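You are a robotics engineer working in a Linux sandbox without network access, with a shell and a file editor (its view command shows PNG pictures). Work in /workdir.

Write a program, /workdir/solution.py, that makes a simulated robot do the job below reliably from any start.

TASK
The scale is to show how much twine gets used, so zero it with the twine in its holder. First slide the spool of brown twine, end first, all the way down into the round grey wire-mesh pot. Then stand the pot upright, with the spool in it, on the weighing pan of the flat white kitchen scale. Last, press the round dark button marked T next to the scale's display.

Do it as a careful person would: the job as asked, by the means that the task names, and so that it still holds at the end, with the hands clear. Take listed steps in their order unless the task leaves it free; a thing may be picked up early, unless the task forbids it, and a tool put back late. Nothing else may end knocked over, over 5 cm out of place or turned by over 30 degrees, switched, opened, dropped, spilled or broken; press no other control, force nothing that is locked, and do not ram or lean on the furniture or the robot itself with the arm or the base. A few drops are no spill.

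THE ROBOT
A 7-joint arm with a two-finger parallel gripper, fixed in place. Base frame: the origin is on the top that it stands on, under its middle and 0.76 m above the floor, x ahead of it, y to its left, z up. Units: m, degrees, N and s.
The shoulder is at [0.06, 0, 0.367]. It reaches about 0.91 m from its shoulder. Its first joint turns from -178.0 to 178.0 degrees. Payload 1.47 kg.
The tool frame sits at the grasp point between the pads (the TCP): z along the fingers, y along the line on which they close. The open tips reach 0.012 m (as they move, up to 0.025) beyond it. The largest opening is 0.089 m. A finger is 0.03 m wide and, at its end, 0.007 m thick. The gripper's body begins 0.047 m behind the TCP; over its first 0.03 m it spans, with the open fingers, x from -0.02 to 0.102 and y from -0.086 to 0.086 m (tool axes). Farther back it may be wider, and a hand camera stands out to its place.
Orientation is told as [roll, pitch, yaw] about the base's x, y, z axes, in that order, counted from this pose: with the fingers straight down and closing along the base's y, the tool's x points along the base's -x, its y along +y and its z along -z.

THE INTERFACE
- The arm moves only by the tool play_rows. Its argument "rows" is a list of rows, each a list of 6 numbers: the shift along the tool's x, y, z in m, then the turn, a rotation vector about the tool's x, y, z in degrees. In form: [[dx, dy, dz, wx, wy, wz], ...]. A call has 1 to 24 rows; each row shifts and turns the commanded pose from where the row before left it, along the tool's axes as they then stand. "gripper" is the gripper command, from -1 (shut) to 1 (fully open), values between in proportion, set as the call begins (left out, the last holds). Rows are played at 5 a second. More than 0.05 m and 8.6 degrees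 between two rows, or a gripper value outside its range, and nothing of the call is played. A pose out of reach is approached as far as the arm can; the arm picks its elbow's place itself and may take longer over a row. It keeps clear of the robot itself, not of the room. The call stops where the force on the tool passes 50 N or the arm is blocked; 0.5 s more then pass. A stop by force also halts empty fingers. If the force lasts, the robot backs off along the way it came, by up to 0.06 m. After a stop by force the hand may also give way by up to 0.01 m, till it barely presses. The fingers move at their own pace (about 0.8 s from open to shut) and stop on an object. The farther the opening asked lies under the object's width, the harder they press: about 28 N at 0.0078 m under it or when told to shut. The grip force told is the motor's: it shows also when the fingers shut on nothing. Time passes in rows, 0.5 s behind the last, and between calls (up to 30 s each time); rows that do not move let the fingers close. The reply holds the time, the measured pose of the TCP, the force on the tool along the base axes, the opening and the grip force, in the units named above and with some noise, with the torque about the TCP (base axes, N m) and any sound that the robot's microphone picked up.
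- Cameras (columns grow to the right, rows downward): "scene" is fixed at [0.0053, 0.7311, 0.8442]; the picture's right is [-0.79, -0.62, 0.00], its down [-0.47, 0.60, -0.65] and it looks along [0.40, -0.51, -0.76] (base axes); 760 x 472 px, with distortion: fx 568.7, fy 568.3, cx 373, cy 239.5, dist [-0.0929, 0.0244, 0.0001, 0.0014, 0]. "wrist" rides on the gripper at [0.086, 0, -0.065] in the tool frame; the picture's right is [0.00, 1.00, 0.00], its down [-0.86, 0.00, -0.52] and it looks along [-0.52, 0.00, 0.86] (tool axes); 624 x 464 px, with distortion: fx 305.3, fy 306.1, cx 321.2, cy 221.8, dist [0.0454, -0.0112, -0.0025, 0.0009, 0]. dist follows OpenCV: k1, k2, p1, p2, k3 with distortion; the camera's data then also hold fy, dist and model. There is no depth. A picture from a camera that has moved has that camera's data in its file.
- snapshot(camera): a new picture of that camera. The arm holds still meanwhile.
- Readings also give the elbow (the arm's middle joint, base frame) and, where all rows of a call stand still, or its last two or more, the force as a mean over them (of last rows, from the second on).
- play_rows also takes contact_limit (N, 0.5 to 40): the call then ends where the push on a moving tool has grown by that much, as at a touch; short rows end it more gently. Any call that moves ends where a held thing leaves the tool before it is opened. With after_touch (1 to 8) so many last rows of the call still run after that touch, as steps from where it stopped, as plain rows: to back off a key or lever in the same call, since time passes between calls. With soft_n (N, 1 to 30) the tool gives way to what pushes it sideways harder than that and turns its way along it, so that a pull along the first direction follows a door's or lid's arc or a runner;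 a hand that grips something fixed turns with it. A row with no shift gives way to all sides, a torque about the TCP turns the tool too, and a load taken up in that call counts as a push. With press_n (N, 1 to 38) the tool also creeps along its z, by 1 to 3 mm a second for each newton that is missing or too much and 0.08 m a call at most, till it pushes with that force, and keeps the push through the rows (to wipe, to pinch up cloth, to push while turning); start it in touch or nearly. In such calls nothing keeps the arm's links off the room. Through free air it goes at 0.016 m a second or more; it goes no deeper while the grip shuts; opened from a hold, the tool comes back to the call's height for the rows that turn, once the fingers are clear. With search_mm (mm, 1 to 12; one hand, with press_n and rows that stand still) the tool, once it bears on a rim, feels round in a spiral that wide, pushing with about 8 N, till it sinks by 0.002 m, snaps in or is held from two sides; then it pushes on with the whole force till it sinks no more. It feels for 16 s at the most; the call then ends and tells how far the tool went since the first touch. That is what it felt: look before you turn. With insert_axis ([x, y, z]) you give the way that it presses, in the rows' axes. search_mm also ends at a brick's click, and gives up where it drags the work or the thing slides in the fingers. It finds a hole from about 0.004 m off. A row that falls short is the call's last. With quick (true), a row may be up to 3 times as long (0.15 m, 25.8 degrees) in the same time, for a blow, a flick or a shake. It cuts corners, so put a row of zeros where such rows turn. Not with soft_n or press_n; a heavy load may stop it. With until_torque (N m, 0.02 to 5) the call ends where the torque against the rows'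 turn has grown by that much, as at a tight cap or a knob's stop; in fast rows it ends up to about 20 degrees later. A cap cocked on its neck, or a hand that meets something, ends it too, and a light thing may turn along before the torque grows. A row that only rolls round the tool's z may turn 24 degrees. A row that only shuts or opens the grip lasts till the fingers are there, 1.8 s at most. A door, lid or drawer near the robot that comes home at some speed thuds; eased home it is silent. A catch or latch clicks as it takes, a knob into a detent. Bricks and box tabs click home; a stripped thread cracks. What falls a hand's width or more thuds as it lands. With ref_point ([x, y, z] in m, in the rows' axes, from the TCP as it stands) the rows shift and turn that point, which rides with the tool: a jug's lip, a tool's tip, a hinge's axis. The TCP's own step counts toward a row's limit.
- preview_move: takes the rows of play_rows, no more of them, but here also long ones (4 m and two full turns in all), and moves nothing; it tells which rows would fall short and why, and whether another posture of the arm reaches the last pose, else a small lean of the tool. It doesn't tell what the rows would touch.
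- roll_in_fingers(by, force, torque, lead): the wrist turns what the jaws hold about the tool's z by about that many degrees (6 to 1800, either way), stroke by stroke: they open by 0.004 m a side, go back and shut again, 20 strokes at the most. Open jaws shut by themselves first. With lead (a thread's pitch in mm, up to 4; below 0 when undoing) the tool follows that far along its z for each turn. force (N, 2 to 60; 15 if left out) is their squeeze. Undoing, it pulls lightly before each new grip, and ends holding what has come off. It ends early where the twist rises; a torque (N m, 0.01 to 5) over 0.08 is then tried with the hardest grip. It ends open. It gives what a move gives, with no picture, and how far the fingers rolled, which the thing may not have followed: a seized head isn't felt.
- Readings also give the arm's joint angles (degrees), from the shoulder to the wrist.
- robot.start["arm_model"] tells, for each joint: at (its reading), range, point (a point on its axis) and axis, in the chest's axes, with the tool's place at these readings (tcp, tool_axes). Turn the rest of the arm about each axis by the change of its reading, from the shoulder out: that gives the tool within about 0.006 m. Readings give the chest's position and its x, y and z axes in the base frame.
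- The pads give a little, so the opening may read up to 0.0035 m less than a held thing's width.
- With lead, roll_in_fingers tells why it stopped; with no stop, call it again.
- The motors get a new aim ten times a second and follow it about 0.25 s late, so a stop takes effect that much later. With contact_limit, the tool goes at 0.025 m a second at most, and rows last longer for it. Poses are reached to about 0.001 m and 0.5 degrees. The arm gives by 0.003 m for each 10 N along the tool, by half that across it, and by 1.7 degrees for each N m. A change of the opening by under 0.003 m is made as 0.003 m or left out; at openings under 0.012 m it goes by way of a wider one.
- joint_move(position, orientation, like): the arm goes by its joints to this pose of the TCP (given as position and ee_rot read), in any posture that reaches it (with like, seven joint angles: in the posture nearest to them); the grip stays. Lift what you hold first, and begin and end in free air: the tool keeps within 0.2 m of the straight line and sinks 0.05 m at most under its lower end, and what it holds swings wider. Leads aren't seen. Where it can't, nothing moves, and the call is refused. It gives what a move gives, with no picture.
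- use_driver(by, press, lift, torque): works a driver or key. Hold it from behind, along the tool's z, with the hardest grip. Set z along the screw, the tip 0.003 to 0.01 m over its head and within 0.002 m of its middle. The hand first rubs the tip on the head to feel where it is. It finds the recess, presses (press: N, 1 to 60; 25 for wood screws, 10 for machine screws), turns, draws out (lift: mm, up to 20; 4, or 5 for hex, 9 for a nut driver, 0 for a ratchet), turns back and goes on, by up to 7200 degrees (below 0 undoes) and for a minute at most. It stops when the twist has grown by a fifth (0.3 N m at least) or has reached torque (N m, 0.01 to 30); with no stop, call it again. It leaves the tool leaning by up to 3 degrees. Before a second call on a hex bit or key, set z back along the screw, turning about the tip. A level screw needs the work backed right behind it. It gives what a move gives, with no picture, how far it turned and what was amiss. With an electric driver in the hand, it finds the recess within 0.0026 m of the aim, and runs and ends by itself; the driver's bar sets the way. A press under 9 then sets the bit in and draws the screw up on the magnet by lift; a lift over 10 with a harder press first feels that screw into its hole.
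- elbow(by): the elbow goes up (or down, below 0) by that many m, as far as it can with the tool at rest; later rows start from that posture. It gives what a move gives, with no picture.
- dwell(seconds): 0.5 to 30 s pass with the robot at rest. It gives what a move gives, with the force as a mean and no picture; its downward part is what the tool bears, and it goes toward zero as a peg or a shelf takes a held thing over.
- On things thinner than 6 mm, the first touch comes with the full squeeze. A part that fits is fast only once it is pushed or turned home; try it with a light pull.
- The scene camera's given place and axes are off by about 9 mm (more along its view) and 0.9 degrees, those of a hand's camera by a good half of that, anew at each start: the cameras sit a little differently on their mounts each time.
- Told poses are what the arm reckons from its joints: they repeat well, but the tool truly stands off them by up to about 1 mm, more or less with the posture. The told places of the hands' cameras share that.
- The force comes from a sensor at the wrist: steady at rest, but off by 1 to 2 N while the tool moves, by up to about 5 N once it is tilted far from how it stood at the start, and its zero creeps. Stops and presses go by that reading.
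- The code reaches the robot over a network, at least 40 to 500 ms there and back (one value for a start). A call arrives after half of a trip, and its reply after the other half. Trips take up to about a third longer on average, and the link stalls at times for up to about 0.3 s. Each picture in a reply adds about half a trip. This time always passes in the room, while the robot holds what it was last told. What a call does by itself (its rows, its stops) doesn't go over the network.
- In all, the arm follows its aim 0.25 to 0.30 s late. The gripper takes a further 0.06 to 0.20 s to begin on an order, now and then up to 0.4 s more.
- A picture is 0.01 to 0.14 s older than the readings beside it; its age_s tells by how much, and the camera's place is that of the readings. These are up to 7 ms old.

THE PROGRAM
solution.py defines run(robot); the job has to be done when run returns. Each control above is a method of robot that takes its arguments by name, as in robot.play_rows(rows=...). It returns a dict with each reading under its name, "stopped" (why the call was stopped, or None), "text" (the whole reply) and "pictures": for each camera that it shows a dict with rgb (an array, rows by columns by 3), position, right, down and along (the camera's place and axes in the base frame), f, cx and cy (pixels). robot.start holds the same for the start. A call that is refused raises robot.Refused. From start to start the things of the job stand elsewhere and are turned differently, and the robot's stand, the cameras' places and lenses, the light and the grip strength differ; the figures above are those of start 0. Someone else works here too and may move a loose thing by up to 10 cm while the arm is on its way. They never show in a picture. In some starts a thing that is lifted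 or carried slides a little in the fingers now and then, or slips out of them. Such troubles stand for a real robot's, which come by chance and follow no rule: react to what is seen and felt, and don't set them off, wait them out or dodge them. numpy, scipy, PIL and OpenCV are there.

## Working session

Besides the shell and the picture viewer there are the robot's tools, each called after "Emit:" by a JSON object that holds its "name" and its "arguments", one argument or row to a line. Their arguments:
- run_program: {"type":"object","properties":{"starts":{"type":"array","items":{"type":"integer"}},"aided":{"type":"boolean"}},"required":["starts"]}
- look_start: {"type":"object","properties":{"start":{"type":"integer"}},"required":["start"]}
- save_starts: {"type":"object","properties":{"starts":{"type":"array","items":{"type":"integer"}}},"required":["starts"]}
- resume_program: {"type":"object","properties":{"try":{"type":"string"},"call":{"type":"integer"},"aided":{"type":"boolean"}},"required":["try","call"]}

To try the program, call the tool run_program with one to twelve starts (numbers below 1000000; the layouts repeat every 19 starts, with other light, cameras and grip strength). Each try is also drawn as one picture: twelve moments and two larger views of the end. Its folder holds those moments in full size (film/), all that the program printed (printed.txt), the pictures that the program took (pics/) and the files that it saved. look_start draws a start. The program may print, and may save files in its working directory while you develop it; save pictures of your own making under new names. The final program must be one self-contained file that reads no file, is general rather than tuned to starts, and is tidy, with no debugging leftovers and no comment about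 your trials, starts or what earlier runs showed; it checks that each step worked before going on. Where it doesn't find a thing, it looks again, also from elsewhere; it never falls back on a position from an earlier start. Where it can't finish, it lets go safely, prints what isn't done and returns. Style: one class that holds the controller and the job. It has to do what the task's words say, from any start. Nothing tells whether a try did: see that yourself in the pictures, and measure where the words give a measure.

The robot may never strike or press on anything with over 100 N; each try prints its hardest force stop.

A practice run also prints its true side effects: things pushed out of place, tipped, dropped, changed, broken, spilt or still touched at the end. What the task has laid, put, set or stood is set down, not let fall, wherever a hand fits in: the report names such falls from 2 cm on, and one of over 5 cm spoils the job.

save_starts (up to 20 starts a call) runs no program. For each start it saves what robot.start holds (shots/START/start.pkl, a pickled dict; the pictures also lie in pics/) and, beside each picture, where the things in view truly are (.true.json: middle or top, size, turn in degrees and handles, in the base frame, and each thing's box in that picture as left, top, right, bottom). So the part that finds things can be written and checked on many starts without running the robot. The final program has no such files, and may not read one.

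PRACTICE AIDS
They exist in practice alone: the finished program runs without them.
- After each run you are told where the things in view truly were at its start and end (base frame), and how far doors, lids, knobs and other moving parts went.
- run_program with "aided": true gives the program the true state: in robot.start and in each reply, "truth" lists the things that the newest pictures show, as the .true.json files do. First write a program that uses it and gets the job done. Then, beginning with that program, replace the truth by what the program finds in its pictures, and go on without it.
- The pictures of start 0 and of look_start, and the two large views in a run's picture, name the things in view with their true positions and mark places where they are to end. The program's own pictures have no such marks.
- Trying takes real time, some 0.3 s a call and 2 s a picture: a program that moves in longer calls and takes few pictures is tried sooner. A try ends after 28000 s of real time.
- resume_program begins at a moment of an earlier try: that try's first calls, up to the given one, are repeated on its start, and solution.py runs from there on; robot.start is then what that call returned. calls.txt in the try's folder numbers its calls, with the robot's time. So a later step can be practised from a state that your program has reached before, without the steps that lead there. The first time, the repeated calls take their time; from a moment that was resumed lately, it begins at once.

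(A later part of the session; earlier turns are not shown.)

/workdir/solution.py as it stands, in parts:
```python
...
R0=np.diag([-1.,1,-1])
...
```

```bash
cd /workdir; ls runs/002_start1 runs/002_start1/pics; cut -c1-900 runs/002_start1/printed.txt | sed 's/| chest position.*0, 1.0\]\]//' | head -16; cat runs/002_start1/calls.txt | head -8 | cut -c1-200
cat > work/sheet.py <<'E'
import sys,cv2,numpy as np
def sheet(files,out,cols=3,scale=0.8):
    ims=[cv2.imread(f) if isinstance(f,str) else f for f in files]
    h=max(i.shape[0] for i in ims); w=max(i.shape[1] for i in ims)
    ims=[cv2.copyMakeBorder(i,0,h-i.shape[0],0,w-i.shape[1],0) for i in ims]
    while len(ims)%cols: ims.append(np.zeros_like(ims[0]))
    m=np.vstack([np.hstack(ims[k:k+cols]) for k in range(0,len(ims),cols)])
    cv2.imwrite(out,cv2.resize(m,None,fx=scale,fy=scale,interpolation=cv2.INTER_AREA if scale<1 else cv2.INTER_CUBIC))
if __name__=='__main__': sheet(sys.argv[3:],'/workdir/work/c.png',int(sys.argv[1]),float(sys.argv[2]))
E
python3 work/sheet.py 3 0.85 $(ls runs/002_start1/pics/*wrist.png | tail -9)
```

```text
runs/002_start1:
calls.txt
film
film.png
pics
pics.pkl
printed.txt
solution.py

runs/002_start1/pics:
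000_scene.json
000_scene.png
000_wrist.json
000_wrist.png
004_wrist.json
004_wrist.png
006_wrist.json
006_wrist.png
009_wrist.json
009_wrist.png
011_wrist.json
011_wrist.png
013_wrist.json
013_wrist.png
017_wrist.json
017_wrist.png
023_wrist.json
023_wrist.png
027_wrist.json
027_wrist.png
031_wrist.json
031_wrist.png
033_scene.json
033_scene.png
['stopped', 'text', 't', 'position', 'ee_rot', 'force', 'wrist_torque', 'width', 'finger_force', 'joint angles', 'elbow', 'chest position', 'chest axes', 'truth', 'pictures', 'arm_model'] ['Refused', '__class__', '__delattr__', '__dict__', '__dir__', '__doc__', '__eq__', '__firstlineno__', '__format__', '__ge__', '__getattr__', '__getattribute__', '__getstate__', '__gt__', '__hash__', '__init__', '__init_subclass__', '__le__', '__lt__', '__module__', '__ne__', '__new__', '__reduce__', '__reduce_ex__', '__repr__', '__setattr__', '__sizeof__', '__static_attributes__', '__str__', '__subclasshook__', '__weakref__', '_answer', '_n', 'start']
{'stopped': None, 'text': 'would fall short: row 1 (row 1: the arm is stretched; short by 0.307 m and 0.0 degrees; no clear posture reaches the last pose from here)', 'would fall short': 'row 1 (row 1: the arm is stretched; short by 0.307 m and 0.0 degrees; no clear posture reaches the last pose from here)', 'truth': [{'name': 'cord spool', 'centre': [0.313, -0.209, 0.056], 'size': [0.065, 0.064, 0.112], 'yaw': 173.0, 'tilt': 0, 'foot_top_z': [0.0, 0.112]}, {'name': 'pen pot', 'centre': [0.429, -0.325, 0.049], 'size': [0.08, 0.08, 0.098], 'yaw': -62.0, 'tilt': 0, 'foot_top_z': [0.0, 0.098]}, {'name': 'kitchen scale pan', 'top': [0.513, -0.487, 0.018], 'size': [0.146, 0.14], 'yaw': -45.0}, {'name': 'kitchen scale tare button', 'centre': [0.478, -0.6, 0.019], 'handles': [[0.478, -0.6, 0.021]], 'moves':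 'slides', 'axis': [0.0, 0.0, -1.0], 'now': -0.0, 'shut_open': [0.0, 0.002]}, {'name': 'g
{'stopped': None, 'text': 'every row is in reach', 'every row is in reach': '', 'truth': [{'name': 'cord spool', 'centre': [0.313, -0.209, 0.056], 'size': [0.065, 0.064, 0.112], 'yaw': 173.0, 'tilt': 0, 'foot_top_z': [0.0, 0.112]}, {'name': 'pen pot', 'centre': [0.429, -0.325, 0.049], 'size': [0.08, 0.08, 0.098], 'yaw': -62.0, 'tilt': 0, 'foot_top_z': [0.0, 0.098]}, {'name': 'kitchen scale pan', 'top': [0.513, -0.487, 0.018], 'size': [0.146, 0.14], 'yaw': -45.0}, {'name': 'kitchen scale tare button', 'centre': [0.478, -0.6, 0.019], 'handles': [[0.478, -0.6, 0.021]], 'moves': 'slides', 'axis': [0.0, 0.0, -1.0], 'now': -0.0, 'shut_open': [0.0, 0.002]}, {'name': 'green and white spare braid', 'centre': [0.467, -0.247, 0.003], 'corners': [[0.653, -0.414, 0.003], [0.3, -0.061, 0.003], [0.28, -0.081, 0.003], [0.634, -0.434, 0.003]], 'top_z': 0.003, 'own_corners': [[0.634, -0.434, 0.003], [0.65
t: 2.1 | position: [0.4291, -0.3252, 0.25] | ee_rot: [-0.1, 0.1, -0.1] | force: [0.2, -0.2, -0.1] | wrist_torque: [0.03, 0.03, 0.0] | width: 0.0888 | finger_force: 0.0 | joint angles: [-39.8, 9.3, -1.7, 119.0, 0.2, 51.8, 138.5] | elbow: [0.1349, -0.064, 0.6479] | joints allow a turn about the tool's z of: [40.0, -320.0]  [] 1.4
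['stopped', 'text', 'taken', 'truth', 'pictures']
t: 4.2 | position: [0.429, -0.3254, 0.1595] | ee_rot: [0.0, 0.0, 0.0] | force: [0.0, -0.1, 0.3] | wrist_torque: [0.01, 0.0, 0.01] | width: 0.0888 | finger_force: 0.0 | joint angles: [-39.1, 18.7, -2.3, 123.1, 1.2, 38.2, 137.7] | elbow: [0.17, -0.0921, 0.628] | joints allow a turn about the tool's z of: [40.0, -350.0]  [] 1.69
['stopped', 'text', 'taken', 'truth', 'pictures']
t: 7.6 | position: [0.4294, -0.3245, 0.1609] | ee_rot: [0.4, -0.1, -59.9] | force: [-0.1, -0.2, 0.0] | wrist_torque: [0.03, -0.02, -0.01] | width: 0.0888 | finger_force: 0.1 | joint angles: [8.1, 28.9, -51.5, 121.8, 33.4, 44.2, 175.1] | elbow: [0.2339, -0.0171, 0.6081] | joints allow a turn about the tool's z of: [20.0, -360.0]  [] 2.29
['stopped', 'text', 'taken', 'truth', 'pictures']
t: 10.2 | position: [0.3128, -0.2092, 0.1998] | ee_rot: [-0.2, 0.1, -60.1] | force: [0.2, 0.1, 0.3] | wrist_torque: [-0.01, 0.04, 0.0] | width: 0.0888 | finger_force: 0.0 | joint angles: [72.4, 38.2, -110.0, 152.3, 46.1, 53.4, 165.8] | elbow: [0.157, 0.1442, 0.6079] | joints allow a turn about the tool's z of: [20.0, -360.0]  [] 2.27
['stopped', 'text', 'taken', 'truth', 'pictures']
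t: 12.3 | position: [0.3128, -0.2089, 0.1408] | ee_rot: [0.0, 0.2, -60.1] | force: [-0.1, 0.1, 0.3] | wrist_torque: [-0.02, 0.0, 0.0] | width: 0.0888 | finger_force: 0.0 | joint angles: [59.1, 33.9, -91.2, 153.5, 55.6, 42.7, 160.6] | elbow: [0.188, 0.1132, 0.6111] | joints allow a turn about the tool's z of: [20.0, -360.0]  [] 1.51
['stopped', 'text', 'taken', 'truth', 'pictures']
t: 14.3 | position: [0.3131, -0.2087, 0.2005] | ee_rot: [0.1, -0.3, -59.6] | force: [0.2, -0.2, 0.0] | wrist_torque: [0.02, 0.05, 0.0] | width: 0.0888 | finger_force: 0.1 | joint angles: [71.3, 41.4, -109.0, 152.3, 49.4, 55.3, 163.0] | elbow: [0.1648, 0.155, 0.5981] | joints allow a turn about the tool's z of: [20.0, -360.0]  [] 1.5
t: 17.0 | position: [0.4993, -0.4512, 0.1986] | ee_rot: [-0.1, 0.2, -45.4] | force: [-0.5, 0.2, -0.1] | wrist_torque: [-0.05, -0.03, 0.0] | width: 0.0888 | finger_force: 0.0 | joint angles: [-8.7, 53.5, -55.6, 81.3, 45.1, 69.1, 155.8] | elbow: [0.3039, -0.0811, 0.5171] | joints allow a turn about the tool's z of: [20.0, -360.0]  [] 2.19
['stopped', 'text', 'taken', 'truth', 'pictures']
1 0.3 s preview_move
2 0.7 s preview_move
3 2.1 s play_rows
4 2.5 s snapshot
5 4.2 s play_rows
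6 4.7 s snapshot
7 7.6 s play_rows
8 8.1 s snapshot
```

View /workdir/work/c.png

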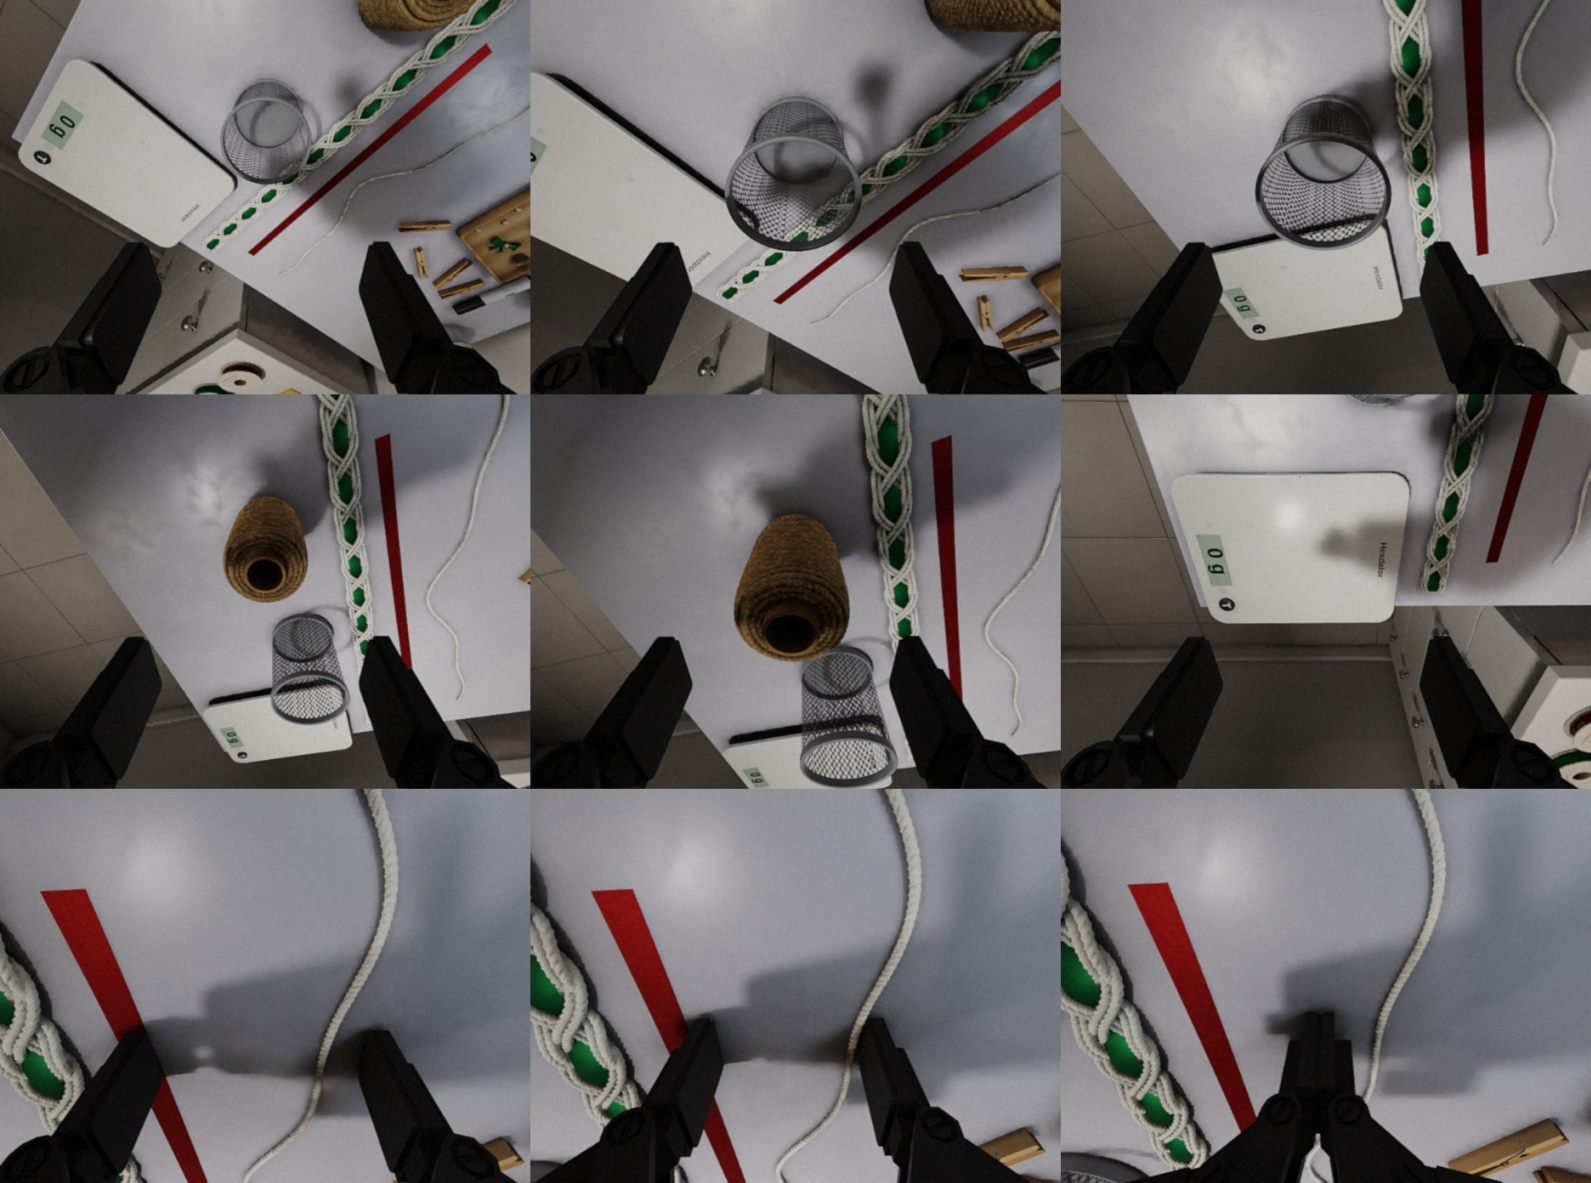

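```bash
cd /workdir; grep "stopped in" runs/002_start1/printed.txt | cut -c1-150
cat > work/ctl.py <<'E'
import numpy as np, pickle, time
from scipy.spatial.transform import Rotation as Rot
DOWN=np.diag([-1.,1,-1])
def wrap(a): return (a+180)%360-180
def rz(a): return Rot.from_euler('z',a,degrees=True).as_matrix()
class C:
    def __init__(s,robot):
        s.robot=robot; s.state=robot.start; s.sh=np.array([.06,0,.367]); s.T={}; s.note(robot.start); s.log=[]
    def note(s,r):
        for t in r.get('truth',[]): s.T[t['name']]=t
    def pose(s):
        return np.array(s.state['position']), Rot.from_euler('xyz',s.state['ee_rot'],degrees=True).as_matrix()@DOWN
    def az(s,p): return np.degrees(np.arctan2(p[1]-s.sh[1],p[0]-s.sh[0]))
    def rad(s,p): return np.hypot(p[1]-s.sh[1],p[0]-s.sh[0])
    def att(s,p,lean=0,spin=0):
        return rz(s.az(p)+spin)@Rot.from_euler('y',-lean,degrees=True).as_matrix()@np.diag([1.,-1,-1])
    def spin(s,p,R): return wrap(np.degrees(np.arctan2(R[0,1],-R[1,1]))*-1-s.az(p)) if 0 else wrap(np.degrees(np.arctan2(R[0,1],-R[1,1]))-s.az(p))
    def path(s,a,b,step,arc=True,turn=7.,spin0=None):
        (p0,R0),(p1,R1)=a,b
        a0,a1=s.az(p0),s.az(p1); r0,r1=s.rad(p0),s.rad(p1)
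        dpsi=a1-a0+s.spin(p1,R1)-(s.spin(p0,R0) if spin0 is None else spin0)
        w=Rot.from_matrix(R0.T@rz(-dpsi)@R1).as_rotvec()
        L=np.linalg.norm([r1-r0,np.radians(a1-a0)*max(r0,r1),p1[2]-p0[2]]) if arc else np.linalg.norm(p1-p0)
        n=int(max(1,np.ceil(L/step),np.ceil((abs(dpsi)+np.degrees(np.linalg.norm(w)))/turn)))
        out=[]
        for k in range(1,n+1):
            u=k/n; p=p0+u*(p1-p0)
            if arc:
                a=np.radians(a0+u*(a1-a0)); p[:2]=s.sh[:2]+(r0+u*(r1-r0))*np.array([np.cos(a),np.sin(a)])
            out.append((p,rz(u*dpsi)@R0@Rot.from_rotvec(u*w).as_matrix()))
        return out
    def rows(s,a,poses):
        out=[]
        for b in poses:
            out.append([float(v) for v in np.r_[a[1].T@(b[0]-a[0]),np.degrees(Rot.from_matrix(a[1].T@b[1]).as_rotvec())]]); a=b
        return out
    def show(s,tag=''):
        r=s.state; print(tag,r['t'],r['position'],r['ee_rot'],'F',r['force'],'w',r['width'],r['finger_force'],'q',r['joint angles'],r['stopped'], [l for l in r['text'].split('\n')[12:]])
    def go(s,p,R,step=.04,arc=True,spin0=None,tag='',**kw):
        a=s.pose(); rr=s.rows(a,s.path(a,(np.array(p,float),R),step,arc,spin0=spin0))
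        for i in range(0,len(rr),24):
            s.state=s.robot.play_rows(rows=rr[i:i+24],**kw)
            if s.state['stopped']: break
        s.show(tag)
    def grip(s,w):
        s.state=s.robot.play_rows(rows=[[0]*6]*3,gripper=float(np.clip(2*w/.0888-1,-1,1))); s.show('grip')
    def preview(s,*poses):
        a=b=s.pose(); seq=[]
        for c in poses: seq+=s.path(b,(np.array(c[0],float),c[1]),.15,turn=30); b=seq[-1]
        return s.robot.preview_move(rows=s.rows(a,seq))['text']
    def snap(s,cam='wrist',tag=''):
        r=s.robot.snapshot(camera=cam); s.note(r); s.log.append(dict(tag=tag,cam=cam,pic=r['pictures'][cam],truth=dict(s.T),state={k:v for k,v in s.state.items() if k not in('pictures','truth')}))
        return r['pictures'][cam]
    def save(s): pickle.dump(s.log,open('log.pkl','wb'))
E
cp work/ctl.py solution.py; cat >> solution.py <<'E'
def run(robot):
    c=C(robot); c.show('start')
    p,R=c.pose(); c.go([p[0],p[1],.33],R)
    p,R=c.pose(); q=c.state['joint angles']; sp0=c.spin(p,R); 
    if q[6]*sp0>0: sp0-=360*np.sign(sp0)
    print('spin',sp0)
    c.go(p,c.att(p),spin0=sp0,tag='canon')
    sp=np.array(c.T['cord spool']['centre']); po=np.array(c.T['pen pot']['centre']); bt=np.array(c.T['kitchen scale tare button']['handles'][0]); pan=np.array(c.T['kitchen scale pan']['top'])
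    for lean in (0,-10,-20):
        for spin in (0,45,90):
            R=c.att(sp,lean,spin)
            print(lean,spin,c.preview(([sp[0],sp[1],.22],R),([sp[0],sp[1],.10],R)))
    for lean in (30,40,45,50,55,60):
        R=c.att(bt,lean); p=bt-R@[-.015,0,.0245]
        print('btn',lean,c.preview((p+[0,0,.1]-.1*R[:,2],R),(p+[0,0,.02],R),(p-[0,0,.005],R)))
    for lean in (10,15,20,25,30):
        R=c.att(pan,lean); p=pan+[0,0,.09]
        print('pan',lean,c.preview((p+[0,0,.03],R),(p,R)))
    R=c.att(sp)
    c.go([sp[0],sp[1],.22],R,tag='above'); c.snap()
    c.go([sp[0],sp[1],.15],R,tag='above'); c.snap()
    for tip in (.108,.102,.097,.092,.087,.082,.075):
        c.go([sp[0],sp[1],tip+(.024 if tip>.105 else .021)],R,arc=False,step=.01); c.grip(0); c.grip(.0888)
    c.go([sp[0],sp[1],.22],R,tag='above'); c.snap(); c.snap('scene')
    c.save()
E
```

```text
t: 26.2 | position: [0.4511, -0.0999, 0.0135] | ee_rot: [0.2, 0.2, -45.0] | force: [0.2, 0.0, 0.3] | wrist_torque: [-0.01, 0.04, 0.0] | width: 0.0888 
t: 32.1 | position: [0.4493, -0.0995, 0.0202] | ee_rot: [-0.1, 0.0, -45.0] | force: [-0.2, -0.1, 1.0] | wrist_torque: [0.05, 0.03, 0.01] | width: 0.06
t: 37.5 | position: [0.4506, -0.0998, 0.0244] | ee_rot: [-0.1, -0.1, -45.0] | force: [-0.2, 0.1, 0.5] | wrist_torque: [-0.01, 0.03, 0.0] | width: 0.0 
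```

Emit:
{"name": "run_program", "arguments": {
  "starts": [4,10],
  "aided": true
}}

```text
start 4: the program ran to its end; ended at 50 s after 51 calls; force stops 0; side effects: none; picture: runs/003_start4/film.png
truly, at the start (base frame, m): cord spool middle [0.252, 0.047, 0.056], turned -124.0 degrees; pen pot middle [0.631, -0.052, 0.049], turned -118.0 degrees; kitchen scale pan top [0.845, 0.018, 0.018], turned 0.0 degrees; kitchen scale tare button middle [0.9, -0.086, 0.019], slid to -0.0 (shut 0.0, open 0.002); loaded glue stick middle [0.231, 0.268, 0.113], slid to 0.0 (shut 0.0, open 0.1); red and white braid middle [0.445, 0.362, 0.087], its own corners [[0.399, 0.202, 0.003], [0.425, 0.191, 0.003], [0.467, 0.455, 0.03], [0.439, 0.454, 0.029]], 63% lying open
truly, at the end (base frame, m): cord spool middle [0.252, 0.047, 0.056], turned -124.0 degrees; pen pot middle [0.631, -0.052, 0.049], turned -118.0 degrees; kitchen scale pan top [0.845, 0.018, 0.018], turned 0.0 degrees; kitchen scale tare button middle [0.9, -0.086, 0.019], slid to -0.0 (shut 0.0, open 0.002); loaded glue stick middle [0.231, 0.268, 0.113], slid to 0.0 (shut 0.0, open 0.1); glue gun middle [0.238, 0.305, 0.066], turned 0.0 degrees; cord offcut middle [0.282, 0.279, 0.002], turned 0.0 degrees; cord offcut middle [0.284, 0.292, 0.002], turned 0.0 degrees; glue gun cord middle [0.003, 0.217, 0.006]; red and white braid middle [0.445, 0.362, 0.087], its own corners [[0.399, 0.202, 0.003], [0.425, 0.191, 0.003], [0.467, 0.455, 0.03], [0.439, 0.454, 0.029]], 63% lying open; unfinished rope basket middle [0.411, 0.397, 0.089], turned -178.0 degrees
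truly, parts that move: kitchen scale tare button slides from 0 (shut) to 2 (open) mm: -0 at the start, -0 to -0 on the way, -0 at the end; loaded glue stick slides from 0 (shut) to 100 (open) mm: 0 at the start, 0 to 0 on the way, 0 at the end
5, 14.7] None ['chest axes: [[1.0, 0.0, 0.0], [0.0, 1.0, 0.0], [0.0, 0.0, 1.0]]']
grip 31.6 [0.2523, 0.047, 0.1705] [0.1, -0.2, -166.1] F [0.0, 0.0, -0.1] w 0.0 23.0 q [-151.8, 46.7, 157.0, 180.6, -23.3, 46.4, 14.7] None ['chest axes: [[1.0, 0.0, 0.0], [0.0, 1.0, 0.0], [0.0, 0.0, 1.0]]']
grip 33.8 [0.2523, 0.047, 0.1704] [0.1, -0.1, -166.1] F [0.0, 0.0, 0.0] w 0.0887 0.0 q [-151.8, 46.7, 157.0, 180.6, -23.3, 46.4, 14.7] None ['chest axes: [[1.0, 0.0, 0.0], [0.0, 1.0, 0.0], [0.0, 0.0, 1.0]]']
 34.6 [0.2524, 0.047, 0.1704] [0.1, -0.1, -166.1] F [0.1, 0.0, 0.0] w 0.0887 0.0 q [-151.8, 46.7, 157.0, 180.6, -23.3, 46.4, 14.7] None ['chest axes: [[1.0, 0.0, 0.0], [0.0, 1.0, 0.0], [0.0, 0.0, 1.0]]']
grip 36.6 [0.2524, 0.047, 0.1704] [0.1, -0.1, -166.1] F [0.0, 0.0, 0.0] w 0.0 19.9 q [-151.8, 46.7, 157.0, 180.6, -23.3, 46.3, 14.7] None ['chest axes: [[1.0, 0.0, 0.0], [0.0, 1.0, 0.0], [0.0, 0.0, 1.0]]']
grip 38.8 [0.2524, 0.047, 0.1703] [0.1, -0.1, -166.1] F [0.0, 0.0, 0.0] w 0.0887 0.0 q [-151.8, 46.7, 157.0, 180.6, -23.3, 46.3, 14.7] None ['chest axes: [[1.0, 0.0, 0.0], [0.0, 1.0, 0.0], [0.0, 0.0, 1.0]]']
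 39.6 [0.2524, 0.047, 0.1703] [0.1, -0.1, -166.1] F [0.1, 0.0, -0.1] w 0.0887 0.0 q [-151.8, 46.7, 157.0, 180.6, -23.3, 46.3, 14.7] None ['chest axes: [[1.0, 0.0, 0.0], [0.0, 1.0, 0.0], [0.0, 0.0, 1.0]]']
grip 41.9 [0.2524, 0.047, 0.1703] [0.1, -0.1, -166.1] F [0.0, 0.0, 0.0] w 0.0 22.3 q [-151.8, 46.7, 157.0, 180.6, -23.3, 46.3, 14.7] None ['chest axes: [[1.0, 0.0, 0.0], [0.0, 1.0, 0.0], [0.0, 0.0, 1.0]]']
grip 44.1 [0.2525, 0.047, 0.1703] [0.1, -0.1, -166.1] F [0.2, 0.0, -0.1] w 0.0887 0.0 q [-151.8, 46.7, 157.0, 180.6, -23.3, 46.3, 14.7] None ['chest axes: [[1.0, 0.0, 0.0], [0.0, 1.0, 0.0], [0.0, 0.0, 1.0]]']
 44.9 [0.2525, 0.047, 0.1703] [0.1, -0.1, -166.1] F [0.1, 0.1, -0.1] w 0.0887 0.2 q [-151.8, 46.7, 157.0, 180.6, -23.3, 46.3, 14.7] None ['chest axes: [[1.0, 0.0, 0.0], [0.0, 1.0, 0.0], [0.0, 0.0, 1.0]]']
grip 46.9 [0.252, 0.0477, 0.1702] [0.1, -0.1, -166.1] F [0.1, 0.1, -0.1] w 0.0 23.0 q [-151.7, 46.8, 157.0, 180.6, -23.3, 46.3, 14.8] None ['chest axes: [[1.0, 0.0, 0.0], [0.0, 1.0, 0.0], [0.0, 0.0, 1.0]]']
grip 48.9 [0.2521, 0.0477, 0.1701] [0.1, -0.1, -166.1] F [0.1, 0.2, 0.1] w 0.0887 0.1 q [-151.7, 46.7, 157.0, 180.6, -23.4, 46.3, 14.8] None ['chest axes: [[1.0, 0.0, 0.0], [0.0, 1.0, 0.0], [0.0, 0.0, 1.0]]']
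above 49.9 [0.252, 0.0469, 0.2202] [0.1, 0.0, -166.1] F [0.2, 0.1, -0.1] w 0.0887 0.0 q [-145.1, 59.3, 154.3, 175.4, -24.8, 63.5, 18.9] None []

start 10: the program ran to its end; ended at 50 s after 50 calls; force stops 0; side effects: none; picture: runs/003_start10/film.png
truly, at the start (base frame, m): cord spool middle [0.232, 0.017, 0.056], turned -49.0 degrees; pen pot middle [0.581, -0.011, 0.049], turned -95.0 degrees; kitchen scale pan top [0.805, 0.018, 0.018], turned 0.0 degrees; kitchen scale tare button middle [0.86, -0.086, 0.019], slid to -0.0 (shut 0.0, open 0.002)
truly, at the end (base frame, m): cord spool middle [0.231, 0.017, 0.056], turned -49.0 degrees; pen pot middle [0.581, -0.011, 0.049], turned -95.0 degrees; kitchen scale pan top [0.805, 0.018, 0.018], turned 0.0 degrees; kitchen scale tare button middle [0.86, -0.086, 0.019], slid to -0.0 (shut 0.0, open 0.002); glue gun switch middle [0.153, 0.274, 0.079], slid to 0.007 (shut 0.0, open 0.007); loaded glue stick middle [0.131, 0.268, 0.113], slid to 0.0 (shut 0.0, open 0.1); cord offcut middle [0.182, 0.279, 0.002], turned 0.0 degrees; cord offcut middle [0.184, 0.292, 0.002], turned 0.0 degrees; glue gun trigger middle [0.137, 0.295, 0.045], turned to -0.0 degrees (shut 0.0, open 22.0); glue gun middle [0.138, 0.305, 0.066], turned 0.0 degrees; feed collar middle [0.112, 0.314, 0.081], slid to -0.0 (shut 0.0, open 0.006); red and white braid middle [0.345, 0.362, 0.087], its own corners [[0.299, 0.202, 0.003], [0.325, 0.191, 0.003], [0.367, 0.455, 0.03], [0.339, 0.454, 0.029]], 63% lying open; cord offcut middle [0.132, 0.358, 0.002], turned 0.0 degrees; wire stand middle [0.1, 0.355, 0.005], turned to -0.0 degrees (shut 0.0, open 70.0); ribbon scrap middle [0.139, 0.37, 0.0],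 its own corners [[0.133, 0.361, 0.0], [0.146, 0.361, 0.0], [0.146, 0.38, 0.0], [0.133, 0.38, 0.0]], 100% lying open; unfinished rope basket middle [0.311, 0.397, 0.089], turned -178.0 degrees
truly, parts that move: kitchen scale tare button slides from 0 (shut) to 2 (open) mm: -0 at the start, -0 to -0 on the way, -0 at the end; loaded glue stick slides from 0 (shut) to 100 (open) mm: 0 at the start, 0 to 0 on the way, 0 at the end; glue gun switch slides from 0 (shut) to 7 (open) mm: 7 at the start, 7 to 7 on the way, 7 at the end; glue gun trigger turns from 0 (shut) to 22 (open) degrees: -0 at the start, -0 to -0 on the way, -0 at the end; feed collar slides from 0 (shut) to 6 (open) mm: -0 at the start, -0 to -0 on the way, -0 at the end; wire stand turns from 0 (shut) to 70 (open) degrees: -0 at the start, -0 to -0 on the way, -0 at the end
66, 0.1293] [0.2, -0.2, -174.4] F [-0.2, -0.1, 0.0] w 0.0887 0.1 q [49.9, -101.0, -90.1, 181.1, -89.9, 101.3, 45.4] None ['chest axes: [[1.0, 0.0, 0.0], [0.0, 1.0, 0.0], [0.0, 0.0, 1.0]]']
grip 32.4 [0.2335, 0.0165, 0.1308] [0.1, -0.1, -174.3] F [-0.3, -0.5, 4.3] w 0.0288 19.5 q [49.6, -101.2, -89.6, 181.2, -89.3, 101.4, 45.1] None ['chest axes: [[1.0, 0.0, 0.0], [0.0, 1.0, 0.0], [0.0, 0.0, 1.0]]']
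grip 34.6 [0.2334, 0.0165, 0.1307] [0.1, -0.1, -174.3] F [0.2, 0.1, 0.0] w 0.0887 0.0 q [49.5, -101.2, -89.6, 181.2, -89.4, 101.3, 45.0] None ['chest axes: [[1.0, 0.0, 0.0], [0.0, 1.0, 0.0], [0.0, 0.0, 1.0]]']
 35.9 [0.2331, 0.0175, 0.1067] [0.3, -0.2, -174.2] F [0.0, -0.2, 0.1] w 0.0887 0.1 q [50.4, -74.2, -89.7, 181.1, -90.0, 74.6, 45.8] None []
grip 38.0 [0.2329, 0.0175, 0.1067] [0.2, -0.2, -174.3] F [0.0, -0.4, 0.4] w 0.0648 20.0 q [50.1, -74.2, -89.7, 181.2, -90.0, 74.5, 45.6] None ['chest axes: [[1.0, 0.0, 0.0], [0.0, 1.0, 0.0], [0.0, 0.0, 1.0]]']
grip 39.7 [0.2329, 0.0175, 0.1066] [0.2, -0.2, -174.3] F [0.0, -0.3, 0.4] w 0.0887 0.1 q [50.1, -74.2, -89.7, 181.2, -90.1, 74.5, 45.6] None ['chest axes: [[1.0, 0.0, 0.0], [0.0, 1.0, 0.0], [0.0, 0.0, 1.0]]']
 40.5 [0.2326, 0.0174, 0.1026] [0.1, -0.1, -174.3] F [-0.4, -0.1, 0.5] w 0.0887 0.1 q [50.5, -69.8, -89.9, 181.1, -90.3, 70.0, 46.0] None []
grip 42.5 [0.2325, 0.0171, 0.1027] [-0.2, 0.0, -174.4] F [-0.2, -0.1, 0.2] w 0.0648 20.1 q [49.8, -69.8, -90.1, 181.2, -90.4, 69.7, 45.4] None ['chest axes: [[1.0, 0.0, 0.0], [0.0, 1.0, 0.0], [0.0, 0.0, 1.0]]']
grip 44.3 [0.2325, 0.0171, 0.1026] [-0.2, 0.0, -174.4] F [0.0, 0.0, 0.2] w 0.0887 0.1 q [49.8, -69.8, -90.1, 181.2, -90.4, 69.7, 45.4] None ['chest axes: [[1.0, 0.0, 0.0], [0.0, 1.0, 0.0], [0.0, 0.0, 1.0]]']
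 45.1 [0.2312, 0.0166, 0.0965] [-0.2, 0.0, -174.4] F [0.0, -0.2, 0.1] w 0.0887 0.1 q [50.5, -68.6, -92.7, 181.1, -92.9, 68.5, 45.9] None []
grip 47.0 [0.2312, 0.0167, 0.0966] [-0.2, 0.0, -174.4] F [0.1, -0.2, 0.4] w 0.0648 19.8 q [50.4, -68.6, -92.6, 181.1, -92.9, 68.5, 45.9] None ['chest axes: [[1.0, 0.0, 0.0], [0.0, 1.0, 0.0], [0.0, 0.0, 1.0]]']
grip 48.6 [0.2312, 0.0167, 0.0966] [-0.2, 0.0, -174.4] F [0.0, -0.3, 0.1] w 0.0887 0.1 q [50.5, -68.6, -92.6, 181.1, -92.9, 68.5, 46.0] None ['chest axes: [[1.0, 0.0, 0.0], [0.0, 1.0, 0.0], [0.0, 0.0, 1.0]]']
above 49.5 [0.2325, 0.0172, 0.1025] [-0.2, 0.0, -174.4] F [0.0, -0.1, 0.3] w 0.0887 0.1 q [49.9, -69.5, -89.9, 181.2, -90.3, 69.4, 45.5] None ['chest axes: [[1.0, 0.0, 0.0], [0.0, 1.0, 0.0], [0.0, 0.0, 1.0]]']
```

```bash
cd /workdir; for d in runs/003_start4 runs/003_start10; do sed "s/\['chest axes: [^']*'[, ]*/[/" $d/printed.txt | cut -c1-230 | head -31; done
```

```text
start 0.0 [0.4805, -0.0203, 0.3187] [0.0, 0.0, -0.1] F [0.0, 0.0, 0.0] w 0.0887 0.1 q [-94.3, 45.7, 108.1, 124.4, -44.1, 77.8, -147.5] None []
 0.8 [0.4803, -0.0205, 0.3301] [0.0, 0.0, 0.0] F [0.0, 0.0, 0.0] w 0.0887 0.0 q [-94.5, 45.6, 109.5, 123.2, -43.3, 79.4, -147.8] None []
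spin 182.7923706643041
canon 7.5 [0.4806, -0.0208, 0.3302] [-0.2, 0.0, 177.3] F [0.0, -0.1, 0.0] w 0.0887 0.0 q [-124.7, 16.2, 126.1, 126.0, -14.3, 64.4, 11.5] None []
0 0 would fall short: row 3 (row 3: the arm would meet the robot's body; short by 0.068 m and 0.0 degrees; another posture of the arm reaches the last pose)
0 45 would fall short: row 4 (row 4: the arm would meet the robot's body; short by 0.069 m and 0.0 degrees; another posture of the arm reaches the last pose)
0 90 would fall short: row 5 (row 5: the arm would meet the robot's body; short by 0.086 m and 0.0 degrees; another posture of the arm reaches the last pose)
-10 0 every row is in reach
-10 45 every row is in reach
-10 90 every row is in reach
-20 0 every row is in reach
-20 45 every row is in reach
-20 90 every row is in reach
btn 30 would fall short: row 5, 6 (row 5: joint 1 at its end (1 is at the shoulder); short by 0.043 m and 0.0 degrees; no clear posture reaches the last pose from here)
btn 40 every row is in reach
btn 45 every row is in reach
btn 50 every row is in reach
btn 55 every row is in reach
btn 60 every row is in reach
pan 10 would fall short: row 3, 4 (row 3: joint 1 at its end (1 is at the shoulder); short by 0.024 m and 1.0 degrees; no clear posture reaches the last pose from here; it does with the tool turned by [1.0, -30.0, 0.0] degrees abo
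pan 15 every row is in reach
pan 20 every row is in reach
pan 25 every row is in reach
pan 30 every row is in reach
above 11.4 [0.2516, 0.0474, 0.2193] [0.2, 0.3, -166.6] F [-0.5, -0.2, -0.4] w 0.0887 0.1 q [-140.9, 61.4, 149.6, 175.4, -29.5, 65.2, 23.3] None []
above 13.0 [0.2522, 0.0469, 0.1707] [0.1, -0.2, -166.1] F [0.0, 0.1, -0.2] w 0.0887 0.0 q [-151.8, 46.7, 157.0, 180.5, -23.2, 46.5, 14.6] None []
 13.9 [0.2521, 0.047, 0.1707] [0.1, -0.2, -166.1] F [-0.1, 0.1, 0.0] w 0.0887 0.1 q [-151.8, 46.8, 157.0, 180.5, -23.3, 46.6, 14.7] None []
grip 16.1 [0.2522, 0.047, 0.1707] [0.1, -0.2, -166.1] F [0.0, 0.0, -0.1] w 0.0 23.0 q [-151.8, 46.8, 157.0, 180.5, -23.3, 46.5, 14.7] None []
grip 18.1 [0.2522, 0.047, 0.1707] [0.1, -0.2, -166.1] F [0.0, 0.0, -0.1] w 0.0887 0.1 q [-151.8, 46.8, 157.0, 180.5, -23.3, 46.5, 14.7] None []
 18.9 [0.2522, 0.047, 0.1707] [0.1, -0.2, -166.1] F [0.0, 0.0, 0.0] w 0.0887 0.1 q [-151.8, 46.8, 157.0, 180.5, -23.3, 46.5, 14.7] None []
grip 20.9 [0.2522, 0.047, 0.1706] [0.1, -0.2, -166.1] F [0.0, 0.1, 0.0] w 0.0 18.3 q [-151.8, 46.8, 157.0, 180.5, -23.3, 46.5, 14.7] None []
start 0.0 [0.445, -0.1274, 0.2881] [0.0, 0.0, 0.1] F [0.0, 0.0, 0.0] w 0.0887 0.0 q [-106.5, -51.9, 72.6, 129.9, 50.3, 77.6, 122.0] None []
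 1.0 [0.4446, -0.1274, 0.3299] [0.0, -0.1, 0.1] F [-0.1, 0.0, -0.1] w 0.0887 0.0 q [-105.4, -50.7, 67.5, 125.8, 46.2, 82.5, 123.6] None []
spin -161.57238001721933
canon 6.5 [0.4449, -0.1274, 0.3296] [0.1, -0.2, 161.8] F [0.1, -0.1, 0.4] w 0.0887 0.0 q [-76.5, -20.8, 52.8, 128.6, 17.9, 65.6, -14.9] None []
0 0 would fall short: row 4 (row 4: the arm would meet the robot's body; short by 0.029 m and 0.0 degrees; another posture of the arm reaches the last pose)
0 45 would fall short: row 4 (row 4: the arm would meet the robot's body; short by 0.029 m and 0.0 degrees; another posture of the arm reaches the last pose)
0 90 would fall short: row 5 (row 5: the arm would meet the robot's body; short by 0.029 m and 0.0 degrees; another posture of the arm reaches the last pose)
-10 0 every row is in reach
-10 45 every row is in reach
-10 90 would fall short: row 6 (row 6: the arm would meet the robot's body; short by 0.047 m and 0.0 degrees; another posture of the arm reaches the last pose)
-20 0 every row is in reach
-20 45 every row is in reach
-20 90 every row is in reach
btn 30 every row is in reach
btn 40 every row is in reach
btn 45 every row is in reach
btn 50 every row is in reach
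btn 55 every row is in reach
btn 60 every row is in reach
pan 10 every row is in reach
pan 15 every row is in reach
pan 20 every row is in reach
pan 25 every row is in reach
pan 30 every row is in reach
above 11.3 [0.2329, 0.0178, 0.2197] [0.3, 0.3, -174.4] F [-0.1, -0.2, 0.4] w 0.0887 0.0 q [-6.5, -68.4, 16.7, 179.8, 16.4, 68.3, -11.9] None []
above 13.4 [0.2319, 0.0177, 0.1509] [-0.6, -0.3, -174.6] F [-0.5, -0.1, 0.6] w 0.0887 0.0 q [48.7, -91.2, -76.4, 180.9, -75.8, 90.8, 44.2] None []
 14.7 [0.2335, 0.0172, 0.1323] [0.2, -0.1, -174.2] F [-0.2, -0.3, 0.3] w 0.0887 0.0 q [49.8, -104.8, -90.2, 181.2, -90.0, 104.9, 45.2] None []
grip 17.1 [0.2335, 0.0172, 0.1323] [0.2, 0.0, -174.2] F [-0.1, -0.3, 0.5] w 0.0288 19.9 q [49.8, -104.7, -90.2, 181.2, -90.0, 104.9, 45.3] None []
grip 19.3 [0.2335, 0.0171, 0.1322] [0.2, 0.0, -174.2] F [-0.1, -0.3, 0.3] w 0.0887 0.0 q [49.8, -104.7, -90.2, 181.2, -90.1, 104.9, 45.3] None []
 20.1 [0.2335, 0.0171, 0.1322] [0.2, 0.0, -174.2] F [-0.1, -0.3, 0.2] w 0.0887 0.1 q [49.8, -104.7, -90.2, 181.2, -90.1, 104.9, 45.3] None []
grip 22.1 [0.2335, 0.0171, 0.1321] [0.3, 0.0, -174.2] F [-0.2, -0.2, 0.5] w 0.0288 20.1 q [49.8, -104.6, -90.2, 181.3, -90.1, 104.8, 45.3] None []
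```

```bash
cd /workdir; python3 - <<'E'
s=open('work/ctl.py').read()
s=s.replace("r=s.state; print(tag,","r=s.state; open('out.txt','a').write(' '.join(map(str,(tag,").replace("[l for l in r['text'].split('\\n')[12:]])","[l for l in r['text'].split('\\n')[11:] if 'chest' not in l])))+'\\n')")
s+='''
    def say(s,*a): open('out.txt','a').write(' '.join(map(str,a))+'\\n')
    def stretch(s,p,R):
        z=R[:,2]; a=np.radians(s.az(p)); o=np.array([np.cos(a),np.sin(a),0]); u=np.cross(z,np.cross(o+[0,0,.5],z)); u/=np.linalg.norm(u)
        return np.linalg.norm(np.array(p)-.247*z-.076*u-s.sh)
    def canon(s,p,R):
        e=Rot.from_matrix(R@DOWN).as_euler('xyz',degrees=True)
        s.state=s.robot.joint_move(position=[float(v) for v in p],orientation=[float(v) for v in e],like=[float(s.az(p)),0,0,120,0,60,float(-s.spin(p,R))]); s.show('canon')
    def dwell(s,t=1.):
        s.state=s.robot.dwell(seconds=t); s.show('dwell')
'''
open('work/ctl.py','w').write(s)
E
cp work/ctl.py solution.py; cat >> solution.py <<'E'
def run(robot):
    c=C(robot); c.show('start')
    p,R=c.pose(); c.go([p[0],p[1],.33],R)
    p,R=c.pose(); c.canon(p,c.att(p))
    g=lambda n,k='centre': np.array(c.T[n][k],float)
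    sp=g('cord spool'); po=g('pen pot'); bt=g('kitchen scale tare button','handles')[0]; pan=g('kitchen scale pan','top')
    at=lambda p,z: np.array([p[0],p[1],z])
    lean=next(l for l in (0,-10,-15,-20,-25,-30) if c.stretch(at(sp,.105),c.att(sp,l))>.185); c.say('lean',lean)
    R=c.att(sp,lean); ax=R[:,2]
    c.go(at(sp,.25)-.0*ax,R,tag='above'); c.snap(tag='spool'); sp=g('cord spool')
    c.go(at(sp,.14)-.02*ax,R,tag='above'); c.snap(tag='spool')
    if lean==0:
      for tip in (.104,.100,.096,.092,.088):
        c.go(at(sp,tip+.021),R,arc=False,step=.01); c.grip(0); c.grip(.0888)
    c.go(at(sp,.083)-.0205*ax,R,arc=False,step=.01,contact_limit=8); c.dwell(); c.grip(0); c.snap(tag='held')
    c.go(at(sp,.205)-.0205*ax,R,arc=False,step=.015); c.dwell(); c.snap(tag='held'); c.say(c.T['cord spool'])
    R=c.att(po,lean); ax=R[:,2]
    c.go(at(po,.205)-.0205*ax,R,step=.02,tag='over pot'); c.snap(tag='held over pot'); c.say(c.T['cord spool'],c.T['pen pot'])
    c.go(at(po,.08)-.0205*ax,R,arc=False,step=.005,contact_limit=4,tag='insert'); c.snap(tag='inserted'); c.say(c.T['cord spool'],c.T['pen pot'])
    c.grip(.0888); c.snap(tag='released'); c.say(c.T['cord spool'],c.T['pen pot'])
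    c.go(at(po,.18),R,arc=False,step=.02)
    po=g('pen pot')
    lean=next(l for l in (-20,-15,-10,0,10,15,20,25,30) if c.stretch(at(pan,.13),c.att(pan,l))<.632 and (l>=0 or c.stretch(at(po,.09),c.att(po,l+5))<.185)); c.say('lean',lean,c.stretch(at(po,.09),c.att(po,lean)))
    R=c.att(po,lean); ax=R[:,2]
    c.go(at(po,.15),R); c.snap(tag='filled')
    c.go(at(po,.085),R,arc=False,step=.01,contact_limit=6); c.dwell(); c.grip(0); c.snap(tag='pot held')
    c.go(at(po,.125),R,arc=False,step=.01); c.dwell()
    R=c.att(pan,lean)
    c.go(at(pan,.125),R,step=.02); c.snap(tag='over pan');c.say(c.T['cord spool'],c.T['pen pot'])
    c.go(at(pan,.095),R,arc=False,step=.003,contact_limit=4); c.dwell(); c.grip(.0888)
    c.go(at(pan,.17)-.05*R[:,2],R,arc=False,step=.015); c.snap(tag='placed')
    lean=next(l for l in (25,30,35,40,45,50) if c.stretch(bt-c.att(bt,l)@[-.015,0,.0245],c.att(bt,l))<.637); c.say('lean',lean)
    R=c.att(bt,lean); p=bt-R@[-.015,0,.0245]
    c.go(p-.16*R[:,2]+[0,0,.03],R); c.snap(tag='button')
    c.grip(0)
    c.go(p-.05*R[:,2],R,arc=False); c.snap(tag='button')
    c.go(p+[0,0,.01],R,arc=False); c.snap(tag='button')
    for f in (2,3,5):
        c.go(p+[0,0,-.008],R,arc=False,step=.001,contact_limit=f); c.dwell(.5); c.snap(tag='pressed'); c.say(c.T['kitchen scale tare button'])
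        c.go(p+[0,0,.01],R,arc=False)
    c.go(p-.16*R[:,2]+[0,0,.03],R); c.snap(tag='button'); c.snap('scene')
    c.save()
E
```

```text
(no output)
```

Emit:
{"name": "run_program", "arguments": {
  "starts": [1,4],
  "aided": true
}}

```text
start 1: the program ran to its end; ended at 127 s after 72 calls; force stops 0; side effects: pen pot was let fall 4 cm into its place; picture: runs/004_start1/film.png
truly, at the start (base frame, m): cord spool middle [0.313, -0.209, 0.056], turned 173.0 degrees; pen pot middle [0.429, -0.325, 0.049], turned -62.0 degrees; kitchen scale pan top [0.513, -0.487, 0.018], turned -45.0 degrees; kitchen scale tare button middle [0.478, -0.6, 0.019], slid to -0.0 (shut 0.0, open 0.002); green and white spare braid middle [0.467, -0.247, 0.003], its own corners [[0.634, -0.434, 0.003], [0.653, -0.414, 0.003], [0.3, -0.061, 0.003], [0.28, -0.081, 0.003]], 100% lying open; kitchen scale middle [0.5, -0.5, 0.009], turned -45.0 degrees; length of red ribbon middle [0.512, -0.223, 0.0], its own corners [[0.657, -0.361, 0.0], [0.666, -0.351, 0.0], [0.367, -0.086, 0.0], [0.358, -0.096, 0.0]], 100% lying open; length of white cord middle [0.543, -0.161, 0.002]; clothes peg middle [0.595, -0.089, 0.005], turned 95.0 degrees; peg jaw middle [0.601, -0.084, 0.005], turned to -0.0 degrees (shut 0.0, open 14.0)
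truly, at the end (base frame, m): cord spool middle [0.449, -0.374, 0.06], turned 173.0 degrees; pen pot middle [0.447, -0.375, 0.049], turned -89.0 degrees; kitchen scale pan top [0.513, -0.487, 0.018], turned -45.0 degrees; kitchen scale tare button middle [0.478, -0.6, 0.019], slid to -0.0 (shut 0.0, open 0.002); kitchen scale middle [0.5, -0.5, 0.009], turned -45.0 degrees; green and white spare braid middle [0.467, -0.247, 0.003], its own corners [[0.634, -0.434, 0.003], [0.653, -0.414, 0.003], [0.3, -0.061, 0.003], [0.28, -0.081, 0.003]], 100% lying open; length of red ribbon middle [0.512, -0.223, 0.0], its own corners [[0.657, -0.361, 0.0], [0.666, -0.351, 0.0], [0.367, -0.086, 0.0], [0.358, -0.096, 0.0]], 100% lying open
truly, parts that move: kitchen scale tare button slides from 0 (shut) to 2 (open) mm: -0 at the start, -0 to 1.4 on the way, -0 at the end; peg jaw turns from 0 (shut) to 14 (open) degrees: -0 at the start, -0 to -0 on the way, -0 at the end

start 4: the program ran to its end; ended at 93 s after 58 calls; force stops 0; side effects: none; picture: runs/004_start4/film.png
truly, at the start (base frame, m): cord spool middle [0.252, 0.047, 0.056], turned -124.0 degrees; pen pot middle [0.631, -0.052, 0.049], turned -118.0 degrees; kitchen scale pan top [0.845, 0.018, 0.018], turned 0.0 degrees; kitchen scale tare button middle [0.9, -0.086, 0.019], slid to -0.0 (shut 0.0, open 0.002); loaded glue stick middle [0.231, 0.268, 0.113], slid to 0.0 (shut 0.0, open 0.1); red and white braid middle [0.445, 0.362, 0.087], its own corners [[0.399, 0.202, 0.003], [0.425, 0.191, 0.003], [0.467, 0.455, 0.03], [0.439, 0.454, 0.029]], 63% lying open
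truly, at the end (base frame, m): cord spool middle [0.208, -0.026, 0.033], turned 150.0 degrees; pen pot middle [0.845, 0.018, 0.067], turned -104.0 degrees; kitchen scale tare button middle [0.9, -0.086, 0.019], slid to -0.0 (shut 0.0, open 0.002); kitchen scale middle [0.845, 0.0, 0.009], turned 0.0 degrees; green and white spare braid middle [0.905, 0.155, 0.003], its own corners [[1.155, 0.141, 0.003], [1.155, 0.169, 0.003], [0.655, 0.169, 0.003], [0.655, 0.141, 0.003]], 100% lying open; length of red ribbon middle [0.92, 0.204, 0.0], its own corners [[1.12, 0.21, 0.0], [1.119, 0.223, 0.0], [0.72, 0.198, 0.0], [0.721, 0.185, 0.0]], 100% lying open; length of white cord middle [0.898, 0.27, 0.002]
truly, parts that move: kitchen scale tare button slides from 0 (shut) to 2 (open) mm: -0 at the start, -0 to 1.6 on the way, -0 at the end; loaded glue stick slides from 0 (shut) to 100 (open) mm: 0 at the start, 0 to 0 on the way, 0 at the end; peg jaw turns from 0 (shut) to 14 (open) degrees: -0 at the start, -0 to -0 on the way, -0 at the end; peg jaw turns from 0 (shut) to 14 (open) degrees: -0 at the start, -0 to -0 on the way, -0 at the end; peg jaw turns from 0 (shut) to 14 (open) degrees: -0 at the start, -0 to -0 on the way, -0 at the end
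```

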